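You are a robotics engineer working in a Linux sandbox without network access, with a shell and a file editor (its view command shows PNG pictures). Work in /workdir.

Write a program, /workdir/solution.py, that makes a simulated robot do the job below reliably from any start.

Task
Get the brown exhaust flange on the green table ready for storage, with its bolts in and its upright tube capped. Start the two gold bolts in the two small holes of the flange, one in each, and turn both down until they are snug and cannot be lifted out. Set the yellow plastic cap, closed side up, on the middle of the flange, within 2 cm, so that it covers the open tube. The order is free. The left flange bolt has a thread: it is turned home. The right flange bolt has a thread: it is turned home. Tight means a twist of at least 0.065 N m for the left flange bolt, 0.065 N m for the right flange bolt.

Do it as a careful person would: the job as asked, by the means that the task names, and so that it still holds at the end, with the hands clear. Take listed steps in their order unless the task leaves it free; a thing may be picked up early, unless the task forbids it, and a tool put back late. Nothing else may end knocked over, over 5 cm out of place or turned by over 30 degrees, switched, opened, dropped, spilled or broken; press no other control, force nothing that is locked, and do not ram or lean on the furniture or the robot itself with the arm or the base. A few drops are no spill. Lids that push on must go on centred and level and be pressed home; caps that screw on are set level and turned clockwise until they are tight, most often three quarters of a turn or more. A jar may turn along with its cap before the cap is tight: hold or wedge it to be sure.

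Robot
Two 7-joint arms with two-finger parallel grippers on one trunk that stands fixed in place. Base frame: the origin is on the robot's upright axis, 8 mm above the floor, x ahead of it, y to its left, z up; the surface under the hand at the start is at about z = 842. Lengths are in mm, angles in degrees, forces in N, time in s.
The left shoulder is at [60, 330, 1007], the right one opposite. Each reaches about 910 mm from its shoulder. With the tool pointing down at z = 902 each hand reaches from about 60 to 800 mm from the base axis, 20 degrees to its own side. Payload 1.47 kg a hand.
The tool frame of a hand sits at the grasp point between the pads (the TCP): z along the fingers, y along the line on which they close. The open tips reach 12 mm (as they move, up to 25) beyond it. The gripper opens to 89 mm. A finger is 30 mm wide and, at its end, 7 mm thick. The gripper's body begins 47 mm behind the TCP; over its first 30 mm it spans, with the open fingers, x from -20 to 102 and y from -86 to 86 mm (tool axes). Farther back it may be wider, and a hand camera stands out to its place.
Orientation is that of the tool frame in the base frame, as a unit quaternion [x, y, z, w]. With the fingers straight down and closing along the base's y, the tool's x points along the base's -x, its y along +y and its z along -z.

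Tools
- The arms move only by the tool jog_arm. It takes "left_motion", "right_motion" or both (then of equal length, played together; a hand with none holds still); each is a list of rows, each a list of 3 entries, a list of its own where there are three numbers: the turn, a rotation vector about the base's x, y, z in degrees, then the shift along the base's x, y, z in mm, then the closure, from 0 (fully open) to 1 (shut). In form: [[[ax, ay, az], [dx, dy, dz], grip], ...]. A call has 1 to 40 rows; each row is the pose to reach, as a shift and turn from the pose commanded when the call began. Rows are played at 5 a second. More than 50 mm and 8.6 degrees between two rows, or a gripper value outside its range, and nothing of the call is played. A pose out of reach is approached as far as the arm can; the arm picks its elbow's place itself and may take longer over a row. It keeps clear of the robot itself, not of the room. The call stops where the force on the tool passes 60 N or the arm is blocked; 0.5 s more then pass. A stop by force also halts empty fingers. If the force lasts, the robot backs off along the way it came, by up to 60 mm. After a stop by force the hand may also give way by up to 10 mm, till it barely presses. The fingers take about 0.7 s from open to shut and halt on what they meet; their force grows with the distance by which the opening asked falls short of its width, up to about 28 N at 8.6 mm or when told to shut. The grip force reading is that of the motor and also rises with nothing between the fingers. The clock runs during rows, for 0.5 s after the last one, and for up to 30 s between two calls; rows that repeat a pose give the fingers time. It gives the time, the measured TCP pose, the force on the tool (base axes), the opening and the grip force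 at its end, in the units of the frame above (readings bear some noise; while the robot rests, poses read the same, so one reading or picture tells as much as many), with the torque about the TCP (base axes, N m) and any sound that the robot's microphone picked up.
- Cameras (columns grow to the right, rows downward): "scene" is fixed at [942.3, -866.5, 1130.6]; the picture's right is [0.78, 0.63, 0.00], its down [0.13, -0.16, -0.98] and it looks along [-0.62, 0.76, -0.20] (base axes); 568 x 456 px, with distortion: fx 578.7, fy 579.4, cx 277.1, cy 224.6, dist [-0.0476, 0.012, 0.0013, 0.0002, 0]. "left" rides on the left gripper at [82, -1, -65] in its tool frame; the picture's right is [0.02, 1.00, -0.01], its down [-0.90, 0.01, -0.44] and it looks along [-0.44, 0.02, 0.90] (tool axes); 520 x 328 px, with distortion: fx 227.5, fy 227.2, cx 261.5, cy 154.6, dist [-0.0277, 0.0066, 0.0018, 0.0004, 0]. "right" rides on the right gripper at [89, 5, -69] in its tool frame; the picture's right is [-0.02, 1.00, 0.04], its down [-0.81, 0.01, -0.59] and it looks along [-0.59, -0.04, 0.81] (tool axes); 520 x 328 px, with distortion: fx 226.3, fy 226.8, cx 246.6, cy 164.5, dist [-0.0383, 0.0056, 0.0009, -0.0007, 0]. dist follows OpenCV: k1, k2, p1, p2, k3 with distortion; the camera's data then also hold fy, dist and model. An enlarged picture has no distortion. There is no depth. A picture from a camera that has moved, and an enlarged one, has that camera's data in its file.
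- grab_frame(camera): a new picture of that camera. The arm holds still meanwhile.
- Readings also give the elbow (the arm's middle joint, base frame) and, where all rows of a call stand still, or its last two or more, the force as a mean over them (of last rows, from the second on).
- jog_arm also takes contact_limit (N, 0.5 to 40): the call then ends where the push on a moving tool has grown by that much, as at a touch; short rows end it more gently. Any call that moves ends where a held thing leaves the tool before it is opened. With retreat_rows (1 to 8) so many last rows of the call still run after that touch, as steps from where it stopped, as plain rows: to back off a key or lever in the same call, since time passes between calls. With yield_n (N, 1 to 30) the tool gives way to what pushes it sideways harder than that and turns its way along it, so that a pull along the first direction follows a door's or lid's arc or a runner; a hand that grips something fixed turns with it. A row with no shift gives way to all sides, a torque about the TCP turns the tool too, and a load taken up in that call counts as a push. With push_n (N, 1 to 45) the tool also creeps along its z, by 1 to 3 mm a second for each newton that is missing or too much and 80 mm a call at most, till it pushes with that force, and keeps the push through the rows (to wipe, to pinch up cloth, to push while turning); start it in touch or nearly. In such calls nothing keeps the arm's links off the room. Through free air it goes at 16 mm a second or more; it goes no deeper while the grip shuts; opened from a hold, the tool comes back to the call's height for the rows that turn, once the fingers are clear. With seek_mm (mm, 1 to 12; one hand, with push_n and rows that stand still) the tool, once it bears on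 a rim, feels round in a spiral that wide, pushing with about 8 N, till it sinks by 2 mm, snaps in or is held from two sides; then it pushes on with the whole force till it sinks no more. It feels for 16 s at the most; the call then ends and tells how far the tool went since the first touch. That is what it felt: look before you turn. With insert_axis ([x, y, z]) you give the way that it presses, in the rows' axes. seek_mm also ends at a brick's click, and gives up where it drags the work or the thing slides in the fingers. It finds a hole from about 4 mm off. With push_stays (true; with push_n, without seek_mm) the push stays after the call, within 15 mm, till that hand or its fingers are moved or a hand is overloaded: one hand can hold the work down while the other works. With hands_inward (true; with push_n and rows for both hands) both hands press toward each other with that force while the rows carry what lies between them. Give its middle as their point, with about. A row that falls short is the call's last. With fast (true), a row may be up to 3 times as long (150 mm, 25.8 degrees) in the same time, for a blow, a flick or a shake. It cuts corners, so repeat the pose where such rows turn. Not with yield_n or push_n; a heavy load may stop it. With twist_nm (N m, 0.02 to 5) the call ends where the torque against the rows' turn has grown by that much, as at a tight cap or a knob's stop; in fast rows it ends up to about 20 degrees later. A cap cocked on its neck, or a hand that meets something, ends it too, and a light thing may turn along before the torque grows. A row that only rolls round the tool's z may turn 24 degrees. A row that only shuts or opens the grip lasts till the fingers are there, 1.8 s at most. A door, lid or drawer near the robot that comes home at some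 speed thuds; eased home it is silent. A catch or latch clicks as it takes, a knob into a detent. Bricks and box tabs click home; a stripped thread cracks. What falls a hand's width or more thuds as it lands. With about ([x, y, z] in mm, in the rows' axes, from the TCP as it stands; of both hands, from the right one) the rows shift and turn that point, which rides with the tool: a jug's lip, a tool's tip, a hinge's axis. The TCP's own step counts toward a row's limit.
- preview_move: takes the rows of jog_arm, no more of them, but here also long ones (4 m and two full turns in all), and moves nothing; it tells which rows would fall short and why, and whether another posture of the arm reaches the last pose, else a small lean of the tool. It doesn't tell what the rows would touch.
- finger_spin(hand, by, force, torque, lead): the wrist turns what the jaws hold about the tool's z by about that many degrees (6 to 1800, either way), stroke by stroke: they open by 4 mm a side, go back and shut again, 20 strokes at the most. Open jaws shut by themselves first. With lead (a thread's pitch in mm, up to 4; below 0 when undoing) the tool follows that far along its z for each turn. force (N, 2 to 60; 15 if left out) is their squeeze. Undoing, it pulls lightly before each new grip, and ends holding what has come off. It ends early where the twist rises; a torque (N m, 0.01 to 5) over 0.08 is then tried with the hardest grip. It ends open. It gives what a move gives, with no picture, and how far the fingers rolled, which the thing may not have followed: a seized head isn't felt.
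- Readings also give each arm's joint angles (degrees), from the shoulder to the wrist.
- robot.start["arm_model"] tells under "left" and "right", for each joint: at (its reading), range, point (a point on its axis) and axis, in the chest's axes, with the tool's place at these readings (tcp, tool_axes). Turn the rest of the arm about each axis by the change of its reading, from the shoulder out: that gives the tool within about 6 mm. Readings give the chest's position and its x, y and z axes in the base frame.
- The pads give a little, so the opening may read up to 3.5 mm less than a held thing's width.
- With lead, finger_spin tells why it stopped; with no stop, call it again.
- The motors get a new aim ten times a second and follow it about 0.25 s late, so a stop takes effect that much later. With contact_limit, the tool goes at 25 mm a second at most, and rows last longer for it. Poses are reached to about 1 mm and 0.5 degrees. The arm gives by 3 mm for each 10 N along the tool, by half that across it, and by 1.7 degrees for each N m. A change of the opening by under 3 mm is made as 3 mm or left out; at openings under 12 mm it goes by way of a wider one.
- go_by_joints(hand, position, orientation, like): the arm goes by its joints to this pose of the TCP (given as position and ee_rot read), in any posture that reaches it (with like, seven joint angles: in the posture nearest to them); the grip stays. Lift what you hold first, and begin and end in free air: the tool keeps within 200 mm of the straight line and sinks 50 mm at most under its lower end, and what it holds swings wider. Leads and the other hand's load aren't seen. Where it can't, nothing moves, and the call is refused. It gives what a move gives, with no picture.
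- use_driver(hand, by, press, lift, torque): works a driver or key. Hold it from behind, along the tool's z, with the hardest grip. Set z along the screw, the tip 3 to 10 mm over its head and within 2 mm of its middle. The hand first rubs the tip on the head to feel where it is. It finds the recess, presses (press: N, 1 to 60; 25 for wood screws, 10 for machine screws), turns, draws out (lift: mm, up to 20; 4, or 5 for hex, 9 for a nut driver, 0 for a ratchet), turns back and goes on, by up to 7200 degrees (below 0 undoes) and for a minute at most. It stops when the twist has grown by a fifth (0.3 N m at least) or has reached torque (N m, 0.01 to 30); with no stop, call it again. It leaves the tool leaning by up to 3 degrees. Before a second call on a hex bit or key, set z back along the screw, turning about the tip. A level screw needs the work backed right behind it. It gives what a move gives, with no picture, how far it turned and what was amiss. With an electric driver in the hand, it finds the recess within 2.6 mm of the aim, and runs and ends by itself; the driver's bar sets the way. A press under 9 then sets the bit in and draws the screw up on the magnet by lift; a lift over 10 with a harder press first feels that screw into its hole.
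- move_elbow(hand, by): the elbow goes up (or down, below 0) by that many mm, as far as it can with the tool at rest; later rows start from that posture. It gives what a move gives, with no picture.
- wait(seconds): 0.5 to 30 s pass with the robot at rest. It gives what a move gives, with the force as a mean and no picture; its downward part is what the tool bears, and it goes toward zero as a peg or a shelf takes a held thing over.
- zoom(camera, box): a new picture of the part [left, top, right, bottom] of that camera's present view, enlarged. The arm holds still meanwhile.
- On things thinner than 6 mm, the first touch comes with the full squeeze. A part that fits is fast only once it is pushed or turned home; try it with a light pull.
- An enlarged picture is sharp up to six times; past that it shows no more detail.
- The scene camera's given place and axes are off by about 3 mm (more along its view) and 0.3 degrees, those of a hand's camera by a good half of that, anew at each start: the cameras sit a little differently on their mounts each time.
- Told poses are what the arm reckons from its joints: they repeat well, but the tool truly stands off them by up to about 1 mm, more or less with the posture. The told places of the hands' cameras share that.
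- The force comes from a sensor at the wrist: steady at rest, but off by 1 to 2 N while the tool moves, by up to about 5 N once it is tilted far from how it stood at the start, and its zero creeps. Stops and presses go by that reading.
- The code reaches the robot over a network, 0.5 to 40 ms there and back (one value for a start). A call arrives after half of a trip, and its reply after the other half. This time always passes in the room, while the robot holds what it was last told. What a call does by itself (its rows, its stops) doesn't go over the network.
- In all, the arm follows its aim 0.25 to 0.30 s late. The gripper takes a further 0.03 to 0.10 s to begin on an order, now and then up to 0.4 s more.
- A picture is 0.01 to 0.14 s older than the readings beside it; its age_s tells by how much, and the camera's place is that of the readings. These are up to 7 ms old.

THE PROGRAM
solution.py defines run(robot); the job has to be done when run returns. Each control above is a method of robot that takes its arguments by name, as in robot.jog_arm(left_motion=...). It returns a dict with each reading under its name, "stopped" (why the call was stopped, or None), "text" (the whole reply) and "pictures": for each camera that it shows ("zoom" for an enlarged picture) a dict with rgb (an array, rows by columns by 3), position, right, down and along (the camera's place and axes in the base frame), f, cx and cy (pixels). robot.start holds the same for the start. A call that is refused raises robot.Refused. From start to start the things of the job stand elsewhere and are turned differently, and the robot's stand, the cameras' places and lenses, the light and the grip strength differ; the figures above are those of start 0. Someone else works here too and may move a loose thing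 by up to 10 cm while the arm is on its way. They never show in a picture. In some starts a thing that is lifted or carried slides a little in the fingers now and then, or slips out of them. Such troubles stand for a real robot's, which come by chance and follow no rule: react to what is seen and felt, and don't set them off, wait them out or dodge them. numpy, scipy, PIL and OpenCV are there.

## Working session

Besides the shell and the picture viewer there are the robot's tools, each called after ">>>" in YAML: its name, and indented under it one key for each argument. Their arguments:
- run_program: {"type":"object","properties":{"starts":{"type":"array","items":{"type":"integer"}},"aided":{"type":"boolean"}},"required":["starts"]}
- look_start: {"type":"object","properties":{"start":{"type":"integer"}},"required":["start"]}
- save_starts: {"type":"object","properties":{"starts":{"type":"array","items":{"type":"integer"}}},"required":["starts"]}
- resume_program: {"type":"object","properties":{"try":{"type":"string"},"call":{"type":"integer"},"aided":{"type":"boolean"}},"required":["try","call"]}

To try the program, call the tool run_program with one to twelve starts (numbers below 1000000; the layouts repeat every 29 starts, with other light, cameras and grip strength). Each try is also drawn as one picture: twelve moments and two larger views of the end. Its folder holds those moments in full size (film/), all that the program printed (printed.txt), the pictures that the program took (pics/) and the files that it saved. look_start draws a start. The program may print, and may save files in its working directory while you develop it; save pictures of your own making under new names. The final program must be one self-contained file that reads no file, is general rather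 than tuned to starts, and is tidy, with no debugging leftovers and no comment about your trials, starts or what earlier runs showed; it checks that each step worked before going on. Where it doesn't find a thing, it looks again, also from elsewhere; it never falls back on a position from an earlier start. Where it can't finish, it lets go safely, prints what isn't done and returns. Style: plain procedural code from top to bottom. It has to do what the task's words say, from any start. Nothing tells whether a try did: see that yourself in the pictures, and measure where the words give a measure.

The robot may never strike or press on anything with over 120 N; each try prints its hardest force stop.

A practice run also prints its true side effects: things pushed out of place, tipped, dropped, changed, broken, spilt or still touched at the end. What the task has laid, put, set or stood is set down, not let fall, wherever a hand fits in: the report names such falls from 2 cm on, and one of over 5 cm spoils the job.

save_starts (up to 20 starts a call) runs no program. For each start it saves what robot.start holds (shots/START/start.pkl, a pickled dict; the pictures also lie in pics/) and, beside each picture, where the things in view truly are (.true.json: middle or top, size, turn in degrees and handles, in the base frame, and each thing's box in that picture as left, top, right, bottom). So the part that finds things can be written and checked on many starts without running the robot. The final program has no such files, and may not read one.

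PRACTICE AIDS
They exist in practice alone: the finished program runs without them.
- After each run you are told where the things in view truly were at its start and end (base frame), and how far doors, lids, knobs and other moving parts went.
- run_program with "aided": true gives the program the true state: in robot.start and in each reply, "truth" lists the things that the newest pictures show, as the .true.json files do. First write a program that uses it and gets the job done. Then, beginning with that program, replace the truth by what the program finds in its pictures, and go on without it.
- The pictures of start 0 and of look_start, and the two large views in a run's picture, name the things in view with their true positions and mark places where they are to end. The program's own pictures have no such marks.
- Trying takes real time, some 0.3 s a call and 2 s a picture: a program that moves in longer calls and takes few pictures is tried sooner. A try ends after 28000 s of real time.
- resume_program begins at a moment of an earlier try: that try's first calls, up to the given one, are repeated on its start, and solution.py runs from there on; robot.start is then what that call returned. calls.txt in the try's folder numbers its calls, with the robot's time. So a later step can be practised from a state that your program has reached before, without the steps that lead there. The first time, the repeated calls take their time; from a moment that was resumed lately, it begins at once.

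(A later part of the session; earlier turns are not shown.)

```bash
cd /workdir && sed -n 520,1130p solution.py | cut -c1-140 | head -c 29000
```

```text
def shifted(stance, shift):
    return np.r_[stance[:3] + shift, stance[3:]]


def tool_pose(job):
    reading, hand = job["reading"], job["hand"]
    return Rotation.from_quat(reading[hand + "_ee_rot"]).as_matrix(), np.array(reading[hand + "_position"], float)


def present_stance(job):
    rotation, position = tool_pose(job)
    yaw = bearing(rotation[:, 1]) - 90
    return np.r_[position, yaw, np.degrees(np.arctan2(-rotation[:, 2] @ direction(yaw), -rotation[2, 2]))]


def heading(job, point):
    return bearing(point[:3] - SHOULDER[job["hand"]])


def wrist_turn(job, stance):
    """The yaw counted from the arm's heading. The last joint's stops lie near 0 and 360."""
    return (stance[3] - heading(job, stance)) % 360


def wrist_point(job, stance):
    axis = stance_pose(stance)[0][:, 2]
    outward = stance[:3] - WRIST_TO_TCP * axis - SHOULDER[job["hand"]]
    return SHOULDER[job["hand"]] + outward - WRIST_OFFSET * unit(outward - (outward @ axis) * axis)


def spare_reach(job, stance):
    return UPPER_ARM + FOREARM - length(wrist_point(job, stance) - SHOULDER[job["hand"]])


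def within_reach(job, stance, spare):
    """The stance, drawn toward the shoulder till that much reach is to spare."""
    for _ in range(4):
        stance = shifted(stance, -max(spare - spare_reach(job, stance), 0) * direction(heading(job, stance)))
    return stance


def arm_underside(job, stance):
    shoulder, wrist = SHOULDER[job["hand"]], wrist_point(job, stance)
    span, line = length(wrist - shoulder), unit(wrist - shoulder)
    side = unit(np.cross(UP, line))
    along = (span ** 2 + UPPER_ARM ** 2 - FOREARM ** 2) / (2 * span)
    elbow = shoulder + along * line + np.sqrt(max(UPPER_ARM ** 2 - along ** 2, 0)) * np.cross(line, side)
    bones = np.vstack([np.linspace(shoulder, elbow, 6), np.linspace(elbow, wrist, 8)])
    return np.vstack([bones - 60 * UP, bones - 45 * UP + 60 * side, bones - 45 * UP - 60 * side])


def hand_points(job, width):
    """Points on the hand, its camera and what it holds, in the tool frame."""
    x, y, z = job["mount"][1]
    camera = tuple(oblong(x - 14, x + 26, y - 20, y + 20, level) for level in (z - 30, z + 12))
    points = make_shape(hand_solids(width) + [camera], [], 12)["points"]
    if job["load"]:
        points = np.vstack([points, place(job["load"]["in_hand"], job["load"]["kind"]["shape"]["points"][::4])])
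    return points


def gap_to_block(points, pose, half, top, rounding=0.0):
    """Distance from an upright block with rounded corners; below 0 inside it."""
    local = unplace(pose, points)
    beyond = abs(local[..., :2]) - half
    return gap_from(length(np.maximum(beyond, 0)) + np.minimum(beyond.max(-1), 0) - rounding, local[..., 2] - top)


def gap_from(beside, above):
    return np.hypot(np.maximum(beside, 0), np.maximum(above, 0)) + np.minimum(np.maximum(beside, above), 0)


def gap_to_flange(job, points):
    local = unplace(job["flange"], points)
    gaps = [(local @ normals.T - offsets).max(-1) for normals, offsets in FLANGE["planes"]]
    for side in job["started"]:
        top = BOLT_LENGTH - (SHANK_LENGTH if side in job["tight"] else 0)
        gaps.append(gap_to_block(points, (np.eye(3), hole(job, side)), 0, top, COLLAR_RADIUS))
    return np.min(gaps, 0)


def room(job, stances, width, at_flange=False):
    """The hand's and arm's least distance from other things, and from folding up, in each stance.

    Distances from low things, whose places are known better, count double. A held bolt
    also keeps away from the tube's mouth, into which it could fall.
    """
    hand = hand_points(job, width)
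    points = np.array([np.vstack([place(stance_pose(stance), hand), arm_underside(job, stance)]) for stance in stances])
    height = points[..., 2] - job["table"]
    gaps = [2 * height[:, :len(hand)][:, hand[:, 2] < -20],
            np.array([[FOLDED - spare_reach(job, stance)] for stance in stances])]
    if job["cylinder_head"] is not None:
        for half, top in ((DECK_HALF + 12, 95), (DECK_HALF, DECK_TOP), (DECK_HALF - 12, 126), ([152, 54], 178)):
            gaps.append(gap_to_block(points, job["cylinder_head"], half, top))
    if job["clutter"] is not None and not at_flange:
        low, near = height < TUBE_TOP + 15, np.full(height.shape, 50.0)
        beside = job["clutter"].query(points[low][:, :2], distance_upper_bound=20)[0].clip(0, 20) - job["berth"]
        near[low] = np.minimum(gap_from(beside, height[low] - LOW_THINGS), gap_to_flange(job, points[low]))
        gaps.append(2 * near)
        if job["load"] and job["load"]["kind"] is GOLD_BOLT:
            gaps.append(length(np.array(stances)[:, None, :2] - job["flange"][1][:2]) - TUBE_RADIUS - 5)
    return np.min([gap.min(1) for gap in gaps], 0)


def between(job, start, end, step):
    """Stances from start to end, turning the way that the wrist allows."""
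    start, end = (np.r_[stance[:3], heading(job, stance) + wrist_turn(job, stance), stance[4]] for stance in (start, end))
    count = int(np.ceil(max(length((end - start)[:3]) / step, length((end - start)[3:]) / 8, 1)))
    return list(np.linspace(start, end, count + 1)[1:])


def way_through(job, corners, step, spare):
    """Stances along the corners, each of them within reach."""
    def filled(stances, step):
        legs = [(a, b) for a, b in zip(stances, stances[1:]) if length(np.r_[(b - a)[:3], wrap((b - a)[3:])]) > 0.2]
        return [stance for leg in legs for stance in between(job, *leg, step)] or stances[-1:]

    return filled(corners[:1] + [within_reach(job, stance, spare) for stance in filled(corners, step)], 45)


def kept_low(job, way, width):
    """The way, lowered wherever there is room, so that a load that slips has not far to fall."""
    way = np.array([present_stance(job)] + way)
    for stance in way[1:-1]:
        fall = lowest_point(job["load"]["kind"], compose(stance_pose(stance), job["load"]["in_hand"])) - job["table"]
        drops = np.r_[0, np.arange(fall - CARRY, 0, -4)[::-1]]
        free = np.minimum.accumulate(room(job, [shifted(stance, -drop * UP) for drop in drops], width)) > 2 * CARRY
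        stance[2] -= drops[max(free.sum() - 1, 0)]
    way[1:-1, 2] = ndimage.maximum_filter1d(way[:, 2], 3)[1:-1]
    return way_through(job, list(way), 18, 0)


def plan_path(job, goal):
    """The lowest, then the most direct way to the goal that keeps clear of things.

    Only near its ends may it be as tight as they are. A load goes round things
    only on the side away from the table's edge.
    """
    start = present_stance(job)
    width = max(job["asked_width"], reading_of(job, "width"))
    at_ends = room(job, [start, goal], width) - 2
    spare = min(12, spare_reach(job, start), spare_reach(job, goal))
    aside = unit(np.cross(UP, goal[:3] - start[:3]))
    detours = np.sign(aside @ job["edge"][0][:, 0]) * np.array([35, 70, 105]) if job["load"] else (70, -70)

    def shortfall(corners):
        way = np.array(way_through(job, corners, 20, spare))
        gaps, from_ends = room(job, way, width), length(way[:, None, :2] - [start[:2], goal[:2]])
        if gaps.min() < min(*at_ends, 3):
            return np.inf
        return max(((at_ends + 0.4 * from_ends).min(1).clip(None, 15) - gaps).max(), 0)

    lowest, best = max(start[2], goal[2]), (None, np.inf)
    for z in np.arange(lowest, max(lowest + 1, job["table"] + HIGH + 65), 30):
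        leave, arrive = (np.r_[end[:2], z, end[3:]] for end in (start, goal))
        for detour, share in [(0, None), (0, 0), (0, 1)] + [(detour, share) for detour in detours for share in (0.5, 0.9)]:
            if best[1] == 0:
                break
            corners = [start, leave, arrive, goal]
            if share is not None:
                turning = leave[:3] + share * (arrive - leave)[:3] + detour * aside
                turns = [(heading(job, turning) + wrist_turn(job, end), end[4]) for end in (start, goal)]
                corners[2:2] = [np.r_[turning, angles] for angles in turns]
            best = min(best, (corners, shortfall(corners)), key=lambda option: option[1])
    if best[0] is None:
        raise RuntimeError("there is no clear way for the hand")
    if job["load"]:
        return kept_low(job, way_through(job, best[0], 15, spare), width)
    return way_through(job, best[0], 40, spare)


# ---------------------------------------------------------------- moving

def reading_of(job, name):
    return job["reading"][f"{job['hand']}_{name}"]


def jog(job, steps, **options):
    """Plays (turn, shift) steps with the opening last asked for, and tells whether they were cut short."""
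    closure = float(np.clip(1 - job["asked_width"] / FULL_WIDTH, 0, 1))
    rows = [[[float(a) for a in spin], [float(d) for d in shift], closure] for spin, shift in steps]
    job["reading"] = job["robot"].jog_arm(**{job["hand"] + "_motion": rows}, **options)
    if job["load"] and reading_of(job, "width") < job["load"]["width"] - 3:
        lost = job["load"]
        job.update(load=None, last_seen=tool_pose(job)[1], asked_width=lost["width"] + 8)
        raise RuntimeError(f"the {lost['kind']['name']} slipped out of the fingers")
    return bool(job["reading"]["stopped"])


def follow(job, stances, **options):
    for first in range(0, len(stances), 40):
        rotation, position = tool_pose(job)
        poses = [stance_pose(stance) for stance in stances[first:first + 40]]
        steps = [(Rotation.from_matrix(r @ rotation.T).as_rotvec(degrees=True), p - position) for r, p in poses]
        if jog(job, steps, **options):
            return True
    return False


def set_opening(job, width):
    job["asked_width"] = width
    jog(job, [(0 * UP, 0 * UP)])


def slide(job, goal, step=10, **options):
    return follow(job, between(job, present_stance(job), goal, step), **options)


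def trim(job, goal):
    """Takes out what is left between the hand and the goal."""
    for _ in range(3):
        if length(goal[:2] - tool_pose(job)[1][:2]) > 0.45:
            slide(job, goal)


def raise_elbow(job):
    """Lifts an elbow that has sagged to one side, where it could meet things on the table."""
    shoulder = SHOULDER[job["hand"]]
    line, elbow = unit(wrist_point(job, present_stance(job)) - shoulder), reading_of(job, "elbow") - shoulder
    spoke = elbow - (elbow @ line) * line
    sag = length(spoke) * length(line[:2]) - spoke[2]
    if sag > 20:
        job["reading"] = job["robot"].move_elbow(hand=job["hand"], by=float(sag))


def square_up_arm(job):
    """High over the table, brings all joints to the posture from which the arm reaches out best."""
    rise(job, HIGH + 100)
    stance, angles = present_stance(job), reading_of(job, "joint angles")
    sense = job["robot"].start["arm_model"][job["hand"]]["axis"][0][2]
    wrist = np.clip(180 - sense * angles[6], 30, 330)
    rotation, position = stance_pose(within_reach(job, np.r_[stance[:3], heading(job, stance) + wrist, stance[4]], 30))
    like = [sense * heading(job, stance), 0, 0, angles[3], 0, 90, sense * (180 - wrist)]
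    job["reading"] = job["robot"].go_by_joints(hand=job["hand"], position=position.tolist(), like=[float(a) for a in like],
                                               orientation=Rotation.from_matrix(rotation).as_quat().tolist())


def travel(job, goal):
    way = plan_path(job, goal)
    leans = max(abs(stance[4]) for stance in way) > 10
    for stretch in np.array_split(way, np.ceil(len(way) / (5 if leans else 14))):
        stopped = follow(job, stretch)
        miss = present_stance(job) - stretch[-1]
        if stopped or length(miss[:3]) > 8 or abs(wrap(miss[3:])).max() > 5:
            raise RuntimeError(f"the hand fell short of its goal ({job['reading']['stopped'] or 'out of reach'})")
        job["hanging"] = reading_of(job, "force")[2]
        raise_elbow(job)


def rise(job, height):
    """Straight up, till the TCP is that far above the table."""
    stance = present_stance(job)
    if stance[2] < job["table"] + height - 1:
        goal = np.r_[stance[:2], job["table"] + height, stance[3:]]
        follow(job, [within_reach(job, step, 1) for step in between(job, stance, goal, 15)])


def pause(job, seconds):
    job["reading"] = job["robot"].wait(seconds=seconds)


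def park_other_arm(job, work):
    """Swings the idle arm round its shoulder till it is out of the way."""
    other = dict(job, hand="left" if job["hand"] == "right" else "right")
    start, shoulder = present_stance(other), SHOULDER[other["hand"]]
    outward = np.sign(shoulder[1])
    swing = 0
    goal = np.r_[start[:2], max(start[2], job["table"] + HIGH + 60), start[3:]]
    while length((goal[:3] - work)[:2]) < 600 and outward * heading(other, goal) < 10:
        swing += 5 * outward
        goal = np.r_[(shoulder + 310 * direction(heading(other, start) + swing))[:2], goal[2], start[3] + swing, start[4]]
    if swing:
        follow(other, between(other, start, goal, 40))
        job["reading"] = other["reading"]


# ---------------------------------------------------------------- looking

# The loose parts: the height of the middle, the radius of the rim there, the radius
# that looks yellow, and the tilt at which the part lies on its side.
GOLD_BOLT = {"name": "bolt", "shape": BOLT, "middle": 16.5, "rim": COLLAR_RADIUS, "spot": 10, "lying": 102}
YELLOW_CAP = {"name": "cap", "shape": CAP, "middle": 8.0, "rim": CAP_RADIUS, "spot": 22, "lying": 90}
GOOD_MATCH = 0.74


def middle_of(kind, pose):
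    return place(pose, kind["middle"] * UP)


def tilt_of(pose):
    return np.degrees(np.arccos(np.clip(unit(pose[0][:, 2])[2], -1, 1)))


def lowest_point(kind, pose):
    return place(pose, kind["shape"]["points"])[:, 2].min()


def centred(kind, rotation, middle):
    return rotation, middle - kind["middle"] * rotation[:, 2]


def resting_height(kind, rotation):
    """How high the part's middle is when it touches the ground."""
    return -lowest_point(kind, centred(kind, rotation, 0 * UP))


def hole(job, side):
    return place(job["flange"], [side * HOLE_OFFSET, 0, PLATE_TOP])


def bolts_in(job, flange):
    """Shapes and poses that cover the started bolts, however deep they are in."""
    return [(BOLT, compose(flange, (np.eye(3), [side * HOLE_OFFSET, 0, PLATE_TOP - depth])))
            for side in job["started"] for depth in (0, SHANK_LENGTH / 2, SHANK_LENGTH)]


def lens_at(job, tool):
    return dict(job["lens"], pose=compose(tool, job["mount"]))


def load_pose(job):
    return compose(tool_pose(job), job["load"]["in_hand"])


def take_view(job, points=None, margin=0):
    """A picture from the working hand's camera: all of it, or enlarged to some points and a margin round them."""
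    tool = tool_pose(job)
    if points is None:
        picture = job["robot"].grab_frame(camera=job["hand"])["pictures"][job["hand"]]
    else:
        lens, points = lens_at(job, tool), np.atleast_2d(points)
        size = np.array(lens["clear"].shape[::-1])
        pixels = project(lens, points).clip(0, size)
        half = np.ptp(pixels, axis=0) / 2 + max(margin * pixels_per_mm(lens, points.mean(0)), 26)
        half = min((half / size).max(), 0.5) * size
        middle = np.clip((pixels.min(0) + pixels.max(0)) / 2, half, size - half)
        box = [int(edge) for edge in np.r_[middle - half, middle + half]]
        picture = job["robot"].zoom(camera=job["hand"], box=box)["pictures"]["zoom"]
    return corrected(make_view(picture, tool, reading_of(job, "width")), job["mount_error"])


def scene_view(job):
    return make_view(job["robot"].grab_frame(camera="scene")["pictures"]["scene"])


def nearest_end_first(job, wrist_turns):
    return wrist_turns if wrist_turn(job, present_stance(job)) < 180 else wrist_turns[::-1]


def held_back(stance):
    """The stance, moved so that a load in a leaning hand no longer hides what lies under it."""
    return shifted(stance, 2.2 * max(stance[4] - 5, 0) * direction(stance[3]))


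def overhead(job, point, wrist, height=HIGH):
    lean = present_stance(job)[4] if job["load"] else 0
    return within_reach(job, held_back(np.r_[point[:2], job["table"] + height, heading(job, point) + wrist, lean]), 25)


def look_round(job, point):
    """Whole pictures to all sides from high above the point."""
    views = []
    for wrist in nearest_end_first(job, range(30, 331, 60)):
        travel(job, overhead(job, point, wrist, HIGH + 30))
        views.append(take_view(job))
    return views


def go_to_see(job, point, radius, swing=0):
    """Brings the camera to a free view of what lies round the point, with the wrist turned by about swing."""
    now, around = present_stance(job), point + ring(radius, 0, 12)
    options = [overhead(job, point, wrist) for wrist in range(30, 331, 15)]

    def cost(stance):
        lens = lens_at(job, stance_pose(stance))
        unseen = ~in_sight(lens, project(lens, around))
        for shape, pose in ((CYLINDER_HEAD, job["cylinder_head"]), (FLANGE, job["flange"])):
            if pose is not None:
                unseen |= hidden(shape, unplace(pose, lens["pose"][1]), unplace(pose, (point + around) / 2))
        return 1000 * unseen.mean() + abs(abs(wrist_turn(job, stance) - wrist_turn(job, now)) - swing)

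    travel(job, min(options, key=cost))


def measure_flange(job, survey):
    """Finds the flange and looks at it from four sides, which also calibrates the hand's camera."""
    pose, score = search_flange(survey, survey[0]["tool"][1], 330, job["table"] + np.array([-10, 0, 10]))
    if score < 0.35:
        return False
    pose, error = fit_shape(survey, FLANGE, pose, [9, 9, 9, 0, 0, 9, 0], [5, 4, 3, 2, 1, 1], np.zeros(6))
    views = []
    for wrist, back in nearest_end_first(job, [(40, 0), (133, 70), (226, 0), (320, 70)]):
        travel(job, overhead(job, pose[1] - back * direction(heading(job, pose[1]) + wrist), wrist))
        pause(job, 0.5)
        views.append(take_view(job, pose[1] + 25 * UP, 85))
    pose, error = fit_shape(views + survey, FLANGE, pose, [9, 9, 9, 0.1, 0.1, 9, 0.02], [3, 2, 1, 0.5, 0.3, 0.3], error)
    if min(edge_support(corrected(view, error), FLANGE, pose) for view in views) < 0.55:
        return False
    job.update(flange=pose, table=pose[1][2], mount_error=error)
    return True


def survey_table(job, work):
    """Finds the flange, the table's height and edge and the cylinder head, and keeps the pictures."""
    for place_to_look in [work, work] + list(work + ring(200, 0, 4)):
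        survey = look_round(job, place_to_look)
        if measure_flange(job, survey):
            break
    else:
        raise RuntimeError("the flange was not found")
    survey = [corrected(view, job["mount_error"]) for view in survey]
    head, score = search_cylinder_head(survey, survey[0]["tool"][1], job["table"])
    job.update(cylinder_head=head if score > 0.12 else None, edge=search_table_edge(survey, job["flange"][1]), survey=survey)
    map_clutter(job, survey)


def see_flange(job, capped=False):
    """Renews the flange's pose from where the hand is, and tells how far its holes have moved."""
    def fitted(view, pose):
        covers = bolts_in(job, pose)
        covers += [(CAP, compose(pose, (np.eye(3), TUBE_TOP * UP)))] if capped else []
        covers += [(job["load"]["kind"]["shape"], load_pose(job))] if job["load"] else []
        for cover in covers:
            view = dict(view, clear=view["clear"] * ~ndimage.binary_dilation(silhouette(view, *cover), iterations=5))
        pose = fit_shape([view], FLANGE, pose, [5, 5, 0, 0, 0, 5, 0], [6, 4, 3, 2, 1, 0.5, 0.3])
        return pose, edge_support(view, FLANGE, pose)

    def best_fit(view):
        rotation, position = job["flange"]
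        fits = [fitted(view, job["flange"])]
        if fits[0][1] < 0.8:
            guesses = [(turn("z", yaw) @ rotation, position) for yaw in (-12, -6, 6)]
            guesses.append(search_flange([view], position, 180, [job["table"]])[0])
            fits += [fit for fit in (fitted(view, guess) for guess in guesses) if fit[1] > fits[0][1] + 0.02]
        return max(fits, key=lambda fit: fit[1])

    before = [hole(job, side) for side in (1, -1)]
    pose, support = best_fit(take_view(job, place(job["flange"], FLANGE["points"]), 12))
    for wrist in (None, 140, 220):
        if support < 0.62:
            if wrist:
                travel(job, overhead(job, job["flange"][1], wrist))
            pause(job, 1)
            pose, support = best_fit(take_view(job))
    if support < 0.62:
        raise RuntimeError("the flange is not to be seen")
    if pose[0][:, 0] @ job["flange"][0][:, 0] < 0:
        pose = (pose[0] @ turn("z", 180), pose[1])
    job["flange"] = pose
    return length(np.array([hole(job, side) for side in (1, -1)]) - before).max()


def hover_over_flange(job, stance_for):
    """Goes to a stance that depends on the flange's pose, and follows the flange if it has moved."""
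    for _ in range(6):
        stance = stance_for()
        travel(job, stance)
        moved = see_flange(job)
        if moved < 2 and length(tool_pose(job)[1] - stance[:3]) < 6:
            return stance_for()
    raise RuntimeError("the flange does not come to rest")


def floor_at(job, point):
    on_plate = cv2.pointPolygonTest(np.float32(plate_outline(0)[:, :2]), tuple(unplace(job["flange"], point)[:2]), False)
    return job["table"] + (PLATE_TOP if on_plate > 0 else 0)


def ways_to_lie(kind, tilts):
    """Rotations in which the part stands either way up or lies at one of the tilts."""
    rolls, ends = ((0, 30), (0, 180)) if kind is GOLD_BOLT else ((0,), (0,))
    standing = [turn("ZY", [yaw, tilt]) for tilt in ends for yaw in range(0, 60, 20)]
    return standing + [turn("ZYZ", [yaw, tilt, roll]) for tilt in tilts for yaw in range(0, 360, 20) for roll in rolls]


def see_patch(job, kind, point):
    """An enlarged view, with the pixels of the yellow thing nearest to the point."""
    view = take_view(job, point, 40 + kind["rim"])
    spots = [spot for spot, _ in search_yellow([view], point, 80, point[2] + 4, kind["spot"]) if not is_taken(job, spot)]
    return view, yellow_patch(view, min(spots, key=lambda spot: length(spot - point), default=point), kind["rim"])


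def see_part(job, kind, point):
    """The pose of the loose part at the point, or None. One that may have fallen is looked at from two sides."""
    def resting(middle):
        foot = np.r_[middle[:2], floor_at(job, middle)]
        poses = [centred(kind, way, foot + resting_height(kind, way) * UP) for way in ways_to_lie(kind, [kind["lying"]])]
        return match_patches(sights, kind["shape"], poses, [3, 3, 0, 0, 0, 15, 0.02 if kind is YELLOW_CAP else 0])

    go_to_see(job, point, 50)
    sights = [see_patch(job, kind, point)]
    pose, score = resting(point)
    if score > 0.45 and (score < GOOD_MATCH or job["last_seen"] is not None):
        go_to_see(job, middle_of(kind, pose), 50, swing=100)
        sights.append(see_patch(job, kind, middle_of(kind, pose)))
        pose, score = resting(crossing(sights))
        poses = [centred(kind, way, crossing(sights)) for way in ways_to_lie(kind, range(25, 160, 26))]
        propped, better = match_patches(sights, kind["shape"], poses, [3, 3, 3, 12, 12, 12, 0])
        if better > score + 0.05:
            pose, score = propped, better
    if score < GOOD_MATCH:
        return None
    if kind is YELLOW_CAP and tilt_of(pose) > 90:
        pose = centred(kind, pose[0] @ turn("y", 180), middle_of(kind, pose))
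    map_clutter(job, [sights[0][0]], (kind["shape"], pose), keep_beyond=50)
    return pose


def see_part_again(job, kind, pose):
    """The pose of a part, measured anew from close by unless the flange hides it."""
    view = take_view(job, middle_of(kind, pose), kind["rim"] + 14)
    eye, points = (unplace(job["flange"], spots) for spots in (view["pose"][1], place(pose, kind["shape"]["points"])))
    if hidden(FLANGE, eye, points).mean() > 0.35:
        return pose
    fits = [fit_shape([view], kind["shape"], (pose[0], pose[1] + shift), [3, 3, 0, 0, 0, 5, 0], [2, 1.5, 1, 0.6, 0.3, 0.2])
            for shift in [0 * UP, *ring(2.5, 0, 4)]]
    pose = max(fits, key=lambda fit: edge_support(view, kind["shape"], fit))
    if edge_support(view, kind["shape"], pose) < (0.55 if tilt_of(pose) < 10 else 0.4):
        raise RuntimeError(f"the {kind['name']} is no longer where it was")
    return pose


def is_taken(job, spot):
    """Whether a golden spot is a bolt that is in its hole already, or a plug of the cylinder head."""
    if any(length((spot - hole(job, side))[:2]) < 16 for side in job["started"]):
        return True
    return job["cylinder_head"] is not None and gap_to_block(spot, job["cylinder_head"], DECK_HALF, DECK_TOP) < 5


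def from_edge(job, points):
    return unplace(job["edge"], points)[..., 0]


def map_clutter(job, views, *known, keep_beyond=None):
    """Notes where things stand on the table, other than the flange with its bolts and a known part.

    With keep_beyond, what was noted farther than that from the part stays in the map.
    """
    things = [(FLANGE, job["flange"]), *known, *bolts_in(job, job["flange"])]
    points = np.vstack([search_clutter(view, things, job["table"]) for view in views])
    points = points[(from_edge(job, points) > 10) & (gap_to_flange(job, points) > 4)][:, :2]
    if keep_beyond:
        noted = job["clutter"].data
        points = np.vstack([points, noted[length(noted - known[0][1][1][:2]) > keep_beyond]])
    job["clutter"] = cKDTree(2 * np.unique(np.round(points / 2), axis=0))


def find_part(job, kind, target):
    """Looks for a loose part, ever more widely. Gives its pose."""
    near = target if job["last_seen"] is None else job["last_seen"]
    near = np.r_[near[:2], job["table"] + kind["middle"]]

    def from_above():
        go_to_see(job, near, 90)
        return [take_view(job)]

    sources = [from_above, lambda: [scene_view(job)], lambda: look_round(job, near)]
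    sources += [lambda offset=offset: look_round(job, near + offset) for offset in ring(180, 0, 3)]
    if job["last_seen"] is None:
        sources.insert(0, lambda: job["survey"])
    for source in sources:
        spots = search_yellow(source(), near, 460, near[2] + 4, kind["spot"])
        spots = [(spot - 4 * UP, score) for spot, score in spots if score > 0.18 and not is_taken(job, spot)]
        spots.sort(key=lambda entry: length(entry[0] - near) / 1500 - min(entry[1], 0.033 * kind["spot"]))
        for spot, _ in spots[:4]:
            pose = see_part(job, kind, spot)
            if pose is not None:
                job["last_seen"] = middle_of(kind, pose)
                return pose
    raise LookupError(f"no loose {kind['name']} was found")


def see_load(job):
    """Renews how the held part sits in the fingers, between which it may have slid and tipped."""
    kind, (rotation, position) = job["load"]["kind"], job["load"]["in_hand"]
    middle, down = middle_of(kind, (rotation, position)), -tool_pose(job)[0][2]
    view = take_view(job, middle_of(kind, load_pose(job)), kind["rim"] + 18)
    view["pose"] = relative(tool_pose(job), view["pose"])

    def fitted(sag, aside, tip):
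        pose = (turn("y", tip) @ rotation, middle + sag * down + [aside, 0, 0] + turn("y", tip) @ (position - middle))
        pose = fit_shape([view], kind["shape"], pose, [2, 0.5, 3, 1, 3, 1, 0], [1.5, 1, 0.6, 0.3, 0.2, 0.2])
        return pose, edge_support(view, kind["shape"], pose)

    fits = [fitted(sag, 0, 0) for sag in range(0, 9, 2)]
    if max(support for _, support in fits) < 0.75:
        fits += [fitted(sag, aside, tip) for sag in range(0, 10, 3) for aside in (-4, 0, 4) for tip in range(-24, 25, 12)]
    pose, support = max(fits, key=lambda fit: fit[1])
    if support < 0.55:
        raise RuntimeError(f"the {kind['name']} is not to be made out in the fingers")
    job["load"]["in_hand"] = pose


def see_bolt_in_hole(job, side):
    """The pose of the bolt that stands in that hole, or None."""
    mouth = hole(job, side)
    view = take_view(job, mouth + 15 * UP, 28)
    poses = [(turn("z", yaw), mouth - depth * UP) for yaw in range(0, 60, 20) for depth in np.linspace(0, SHANK_LENGTH, 6)]
    fits = [fit_shape([view], BOLT, pose, [0.4, 0.4, 3, 0, 0, 15, 0], [2, 1.5, 1, 0.5, 0.3]) for pose in poses]
    pose = max(fits, key=lambda fit: edge_support(view, BOLT, fit))
    return pose if edge_support(view, BOLT, pose) > 0.55 else None


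def cap_is_on_tube(job):
    """Whether the cap is seen lying level on the middle of the tube's rim."""
    rim = place(job["flange"], TUBE_TOP * UP)
    view = take_view(job, rim, 50)
    patch = yellow_patch(view, rim + CAP_HEIGHT * UP, CAP_RADIUS)
    pose, score = match_patches([(view, patch)], CAP, [(np.eye(3), rim)], [3, 3, 0, 4, 4, 0, 0.02])
    return score > GOOD_MATCH and length(pose[1] - rim) < 6 and tilt_of(pose) < 8
```

```bash
cd /workdir && awk 'length>120 {print FILENAME":"FNR":"$0}' src/*.py; cat dev/ed.py
```

```text
src/20_pictures.py:8:            "told": (np.stack([picture[axis] for axis in ("right", "down", "along")], 1), np.array(picture["position"])),
src/30_search.py:86:        kernel = cv2.fillConvexPoly(np.zeros((2 * half + 1,) * 2, np.float32), np.int32(corners[:, 1::-1] / cell + half + 0.5), 1)
src/30_search.py:125:    long = [False] + [max(side.stop - side.start for side in box) > 7 * scale + 6 for box in ndimage.find_objects(labels)]
src/30_search.py:176:    fits = [fit_shape(views, shape, pose, freedom, [2, 1.5, 1, 0.6, 0.3, 0.2]) for pose in sorted(map(slid, poses), key=cover)[-8:]]
src/40_motion.py:116:    start, end = (np.r_[stance[:3], heading(job, stance) + wrist_turn(job, stance), stance[4]] for stance in (start, end))
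src/40_motion.py:165:        for detour, share in [(0, None), (0, 0), (0, 1)] + [(detour, share) for detour in detours for share in (0.5, 0.9)]:
src/40_motion.py:243:    job["reading"] = job["robot"].go_by_joints(hand=job["hand"], position=position.tolist(), like=[float(a) for a in like],
src/40_motion.py:280:        goal = np.r_[(shoulder + 310 * direction(heading(other, start) + swing))[:2], goal[2], start[3] + swing, start[4]]
src/50_looking.py:137:    job.update(cylinder_head=head if score > 0.12 else None, edge=search_table_edge(survey, job["flange"][1]), survey=survey)
src/50_looking.py:189:    on_plate = cv2.pointPolygonTest(np.float32(plate_outline(0)[:, :2]), tuple(unplace(job["flange"], point)[:2]), False)
src/50_looking.py:203:    spots = [spot for spot, _ in search_yellow([view], point, 80, point[2] + 4, kind["spot"]) if not is_taken(job, spot)]
src/50_looking.py:211:        poses = [centred(kind, way, foot + resting_height(kind, way) * UP) for way in ways_to_lie(kind, [kind["lying"]])]
src/50_looking.py:239:    fits = [fit_shape([view], kind["shape"], (pose[0], pose[1] + shift), [3, 3, 0, 0, 0, 5, 0], [2, 1.5, 1, 0.6, 0.3, 0.2])
src/50_looking.py:311:        fits += [fitted(sag, aside, tip) for sag in range(0, 10, 3) for aside in (-4, 0, 4) for tip in range(-24, 25, 12)]
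src/50_looking.py:322:    poses = [(turn("z", yaw), mouth - depth * UP) for yaw in range(0, 60, 20) for depth in np.linspace(0, SHANK_LENGTH, 6)]
src/60_job.py:16:              - abs(wrist_turn(job, stance) - 180) * (0.01 + abs(stance[4]) / 1000) for stance, gap in zip(stances, rooms)]
src/60_job.py:295:    return np.r_[hole(job, side) + (HEAD_GRIP + (CARRY + 2 if job["load"] else 23)) * UP, heading(job, hole(job, side)) + wrist, 0]
src/60_job.py:526:    job = {"robot": robot, "reading": robot.start, "asked_width": FULL_WIDTH, "mount_error": np.zeros(6), "hanging": 0.0,
import re,glob
def sub(old, new):
    hits=[p for p in sorted(glob.glob('/workdir/src/*.py')) if old in open(p).read()]
    assert len(hits)==1 and open(hits[0]).read().count(old)==1,(old,hits)
    s=open(hits[0]).read(); open(hits[0],'w').write(s.replace(old,new))
def fn(name, new):
    """replace a whole top-level function"""
    pat=re.compile(r'^def '+name+r'\(.*?(?=^\S|\Z)(?<=\n)',re.S|re.M)
    for p in sorted(glob.glob('/workdir/src/*.py')):
        s=open(p).read(); m=re.search(r'^def '+name+r'\(',s,re.M)
        if m:
            e=re.search(r'^[^\s]',s[m.end():].split('\n',1)[1],re.M)
            end=len(s) if not e else m.end()+len(s[m.end():].split('\n',1)[0])+1+e.start()
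            tail='\n\n\n' if (e or not p.endswith('60_job.py')) else '\n'
            open(p,'w').write(s[:m.start()]+(new.strip('\n')+tail if new.strip() else '')+s[end:]); return
    raise KeyError(name)
```

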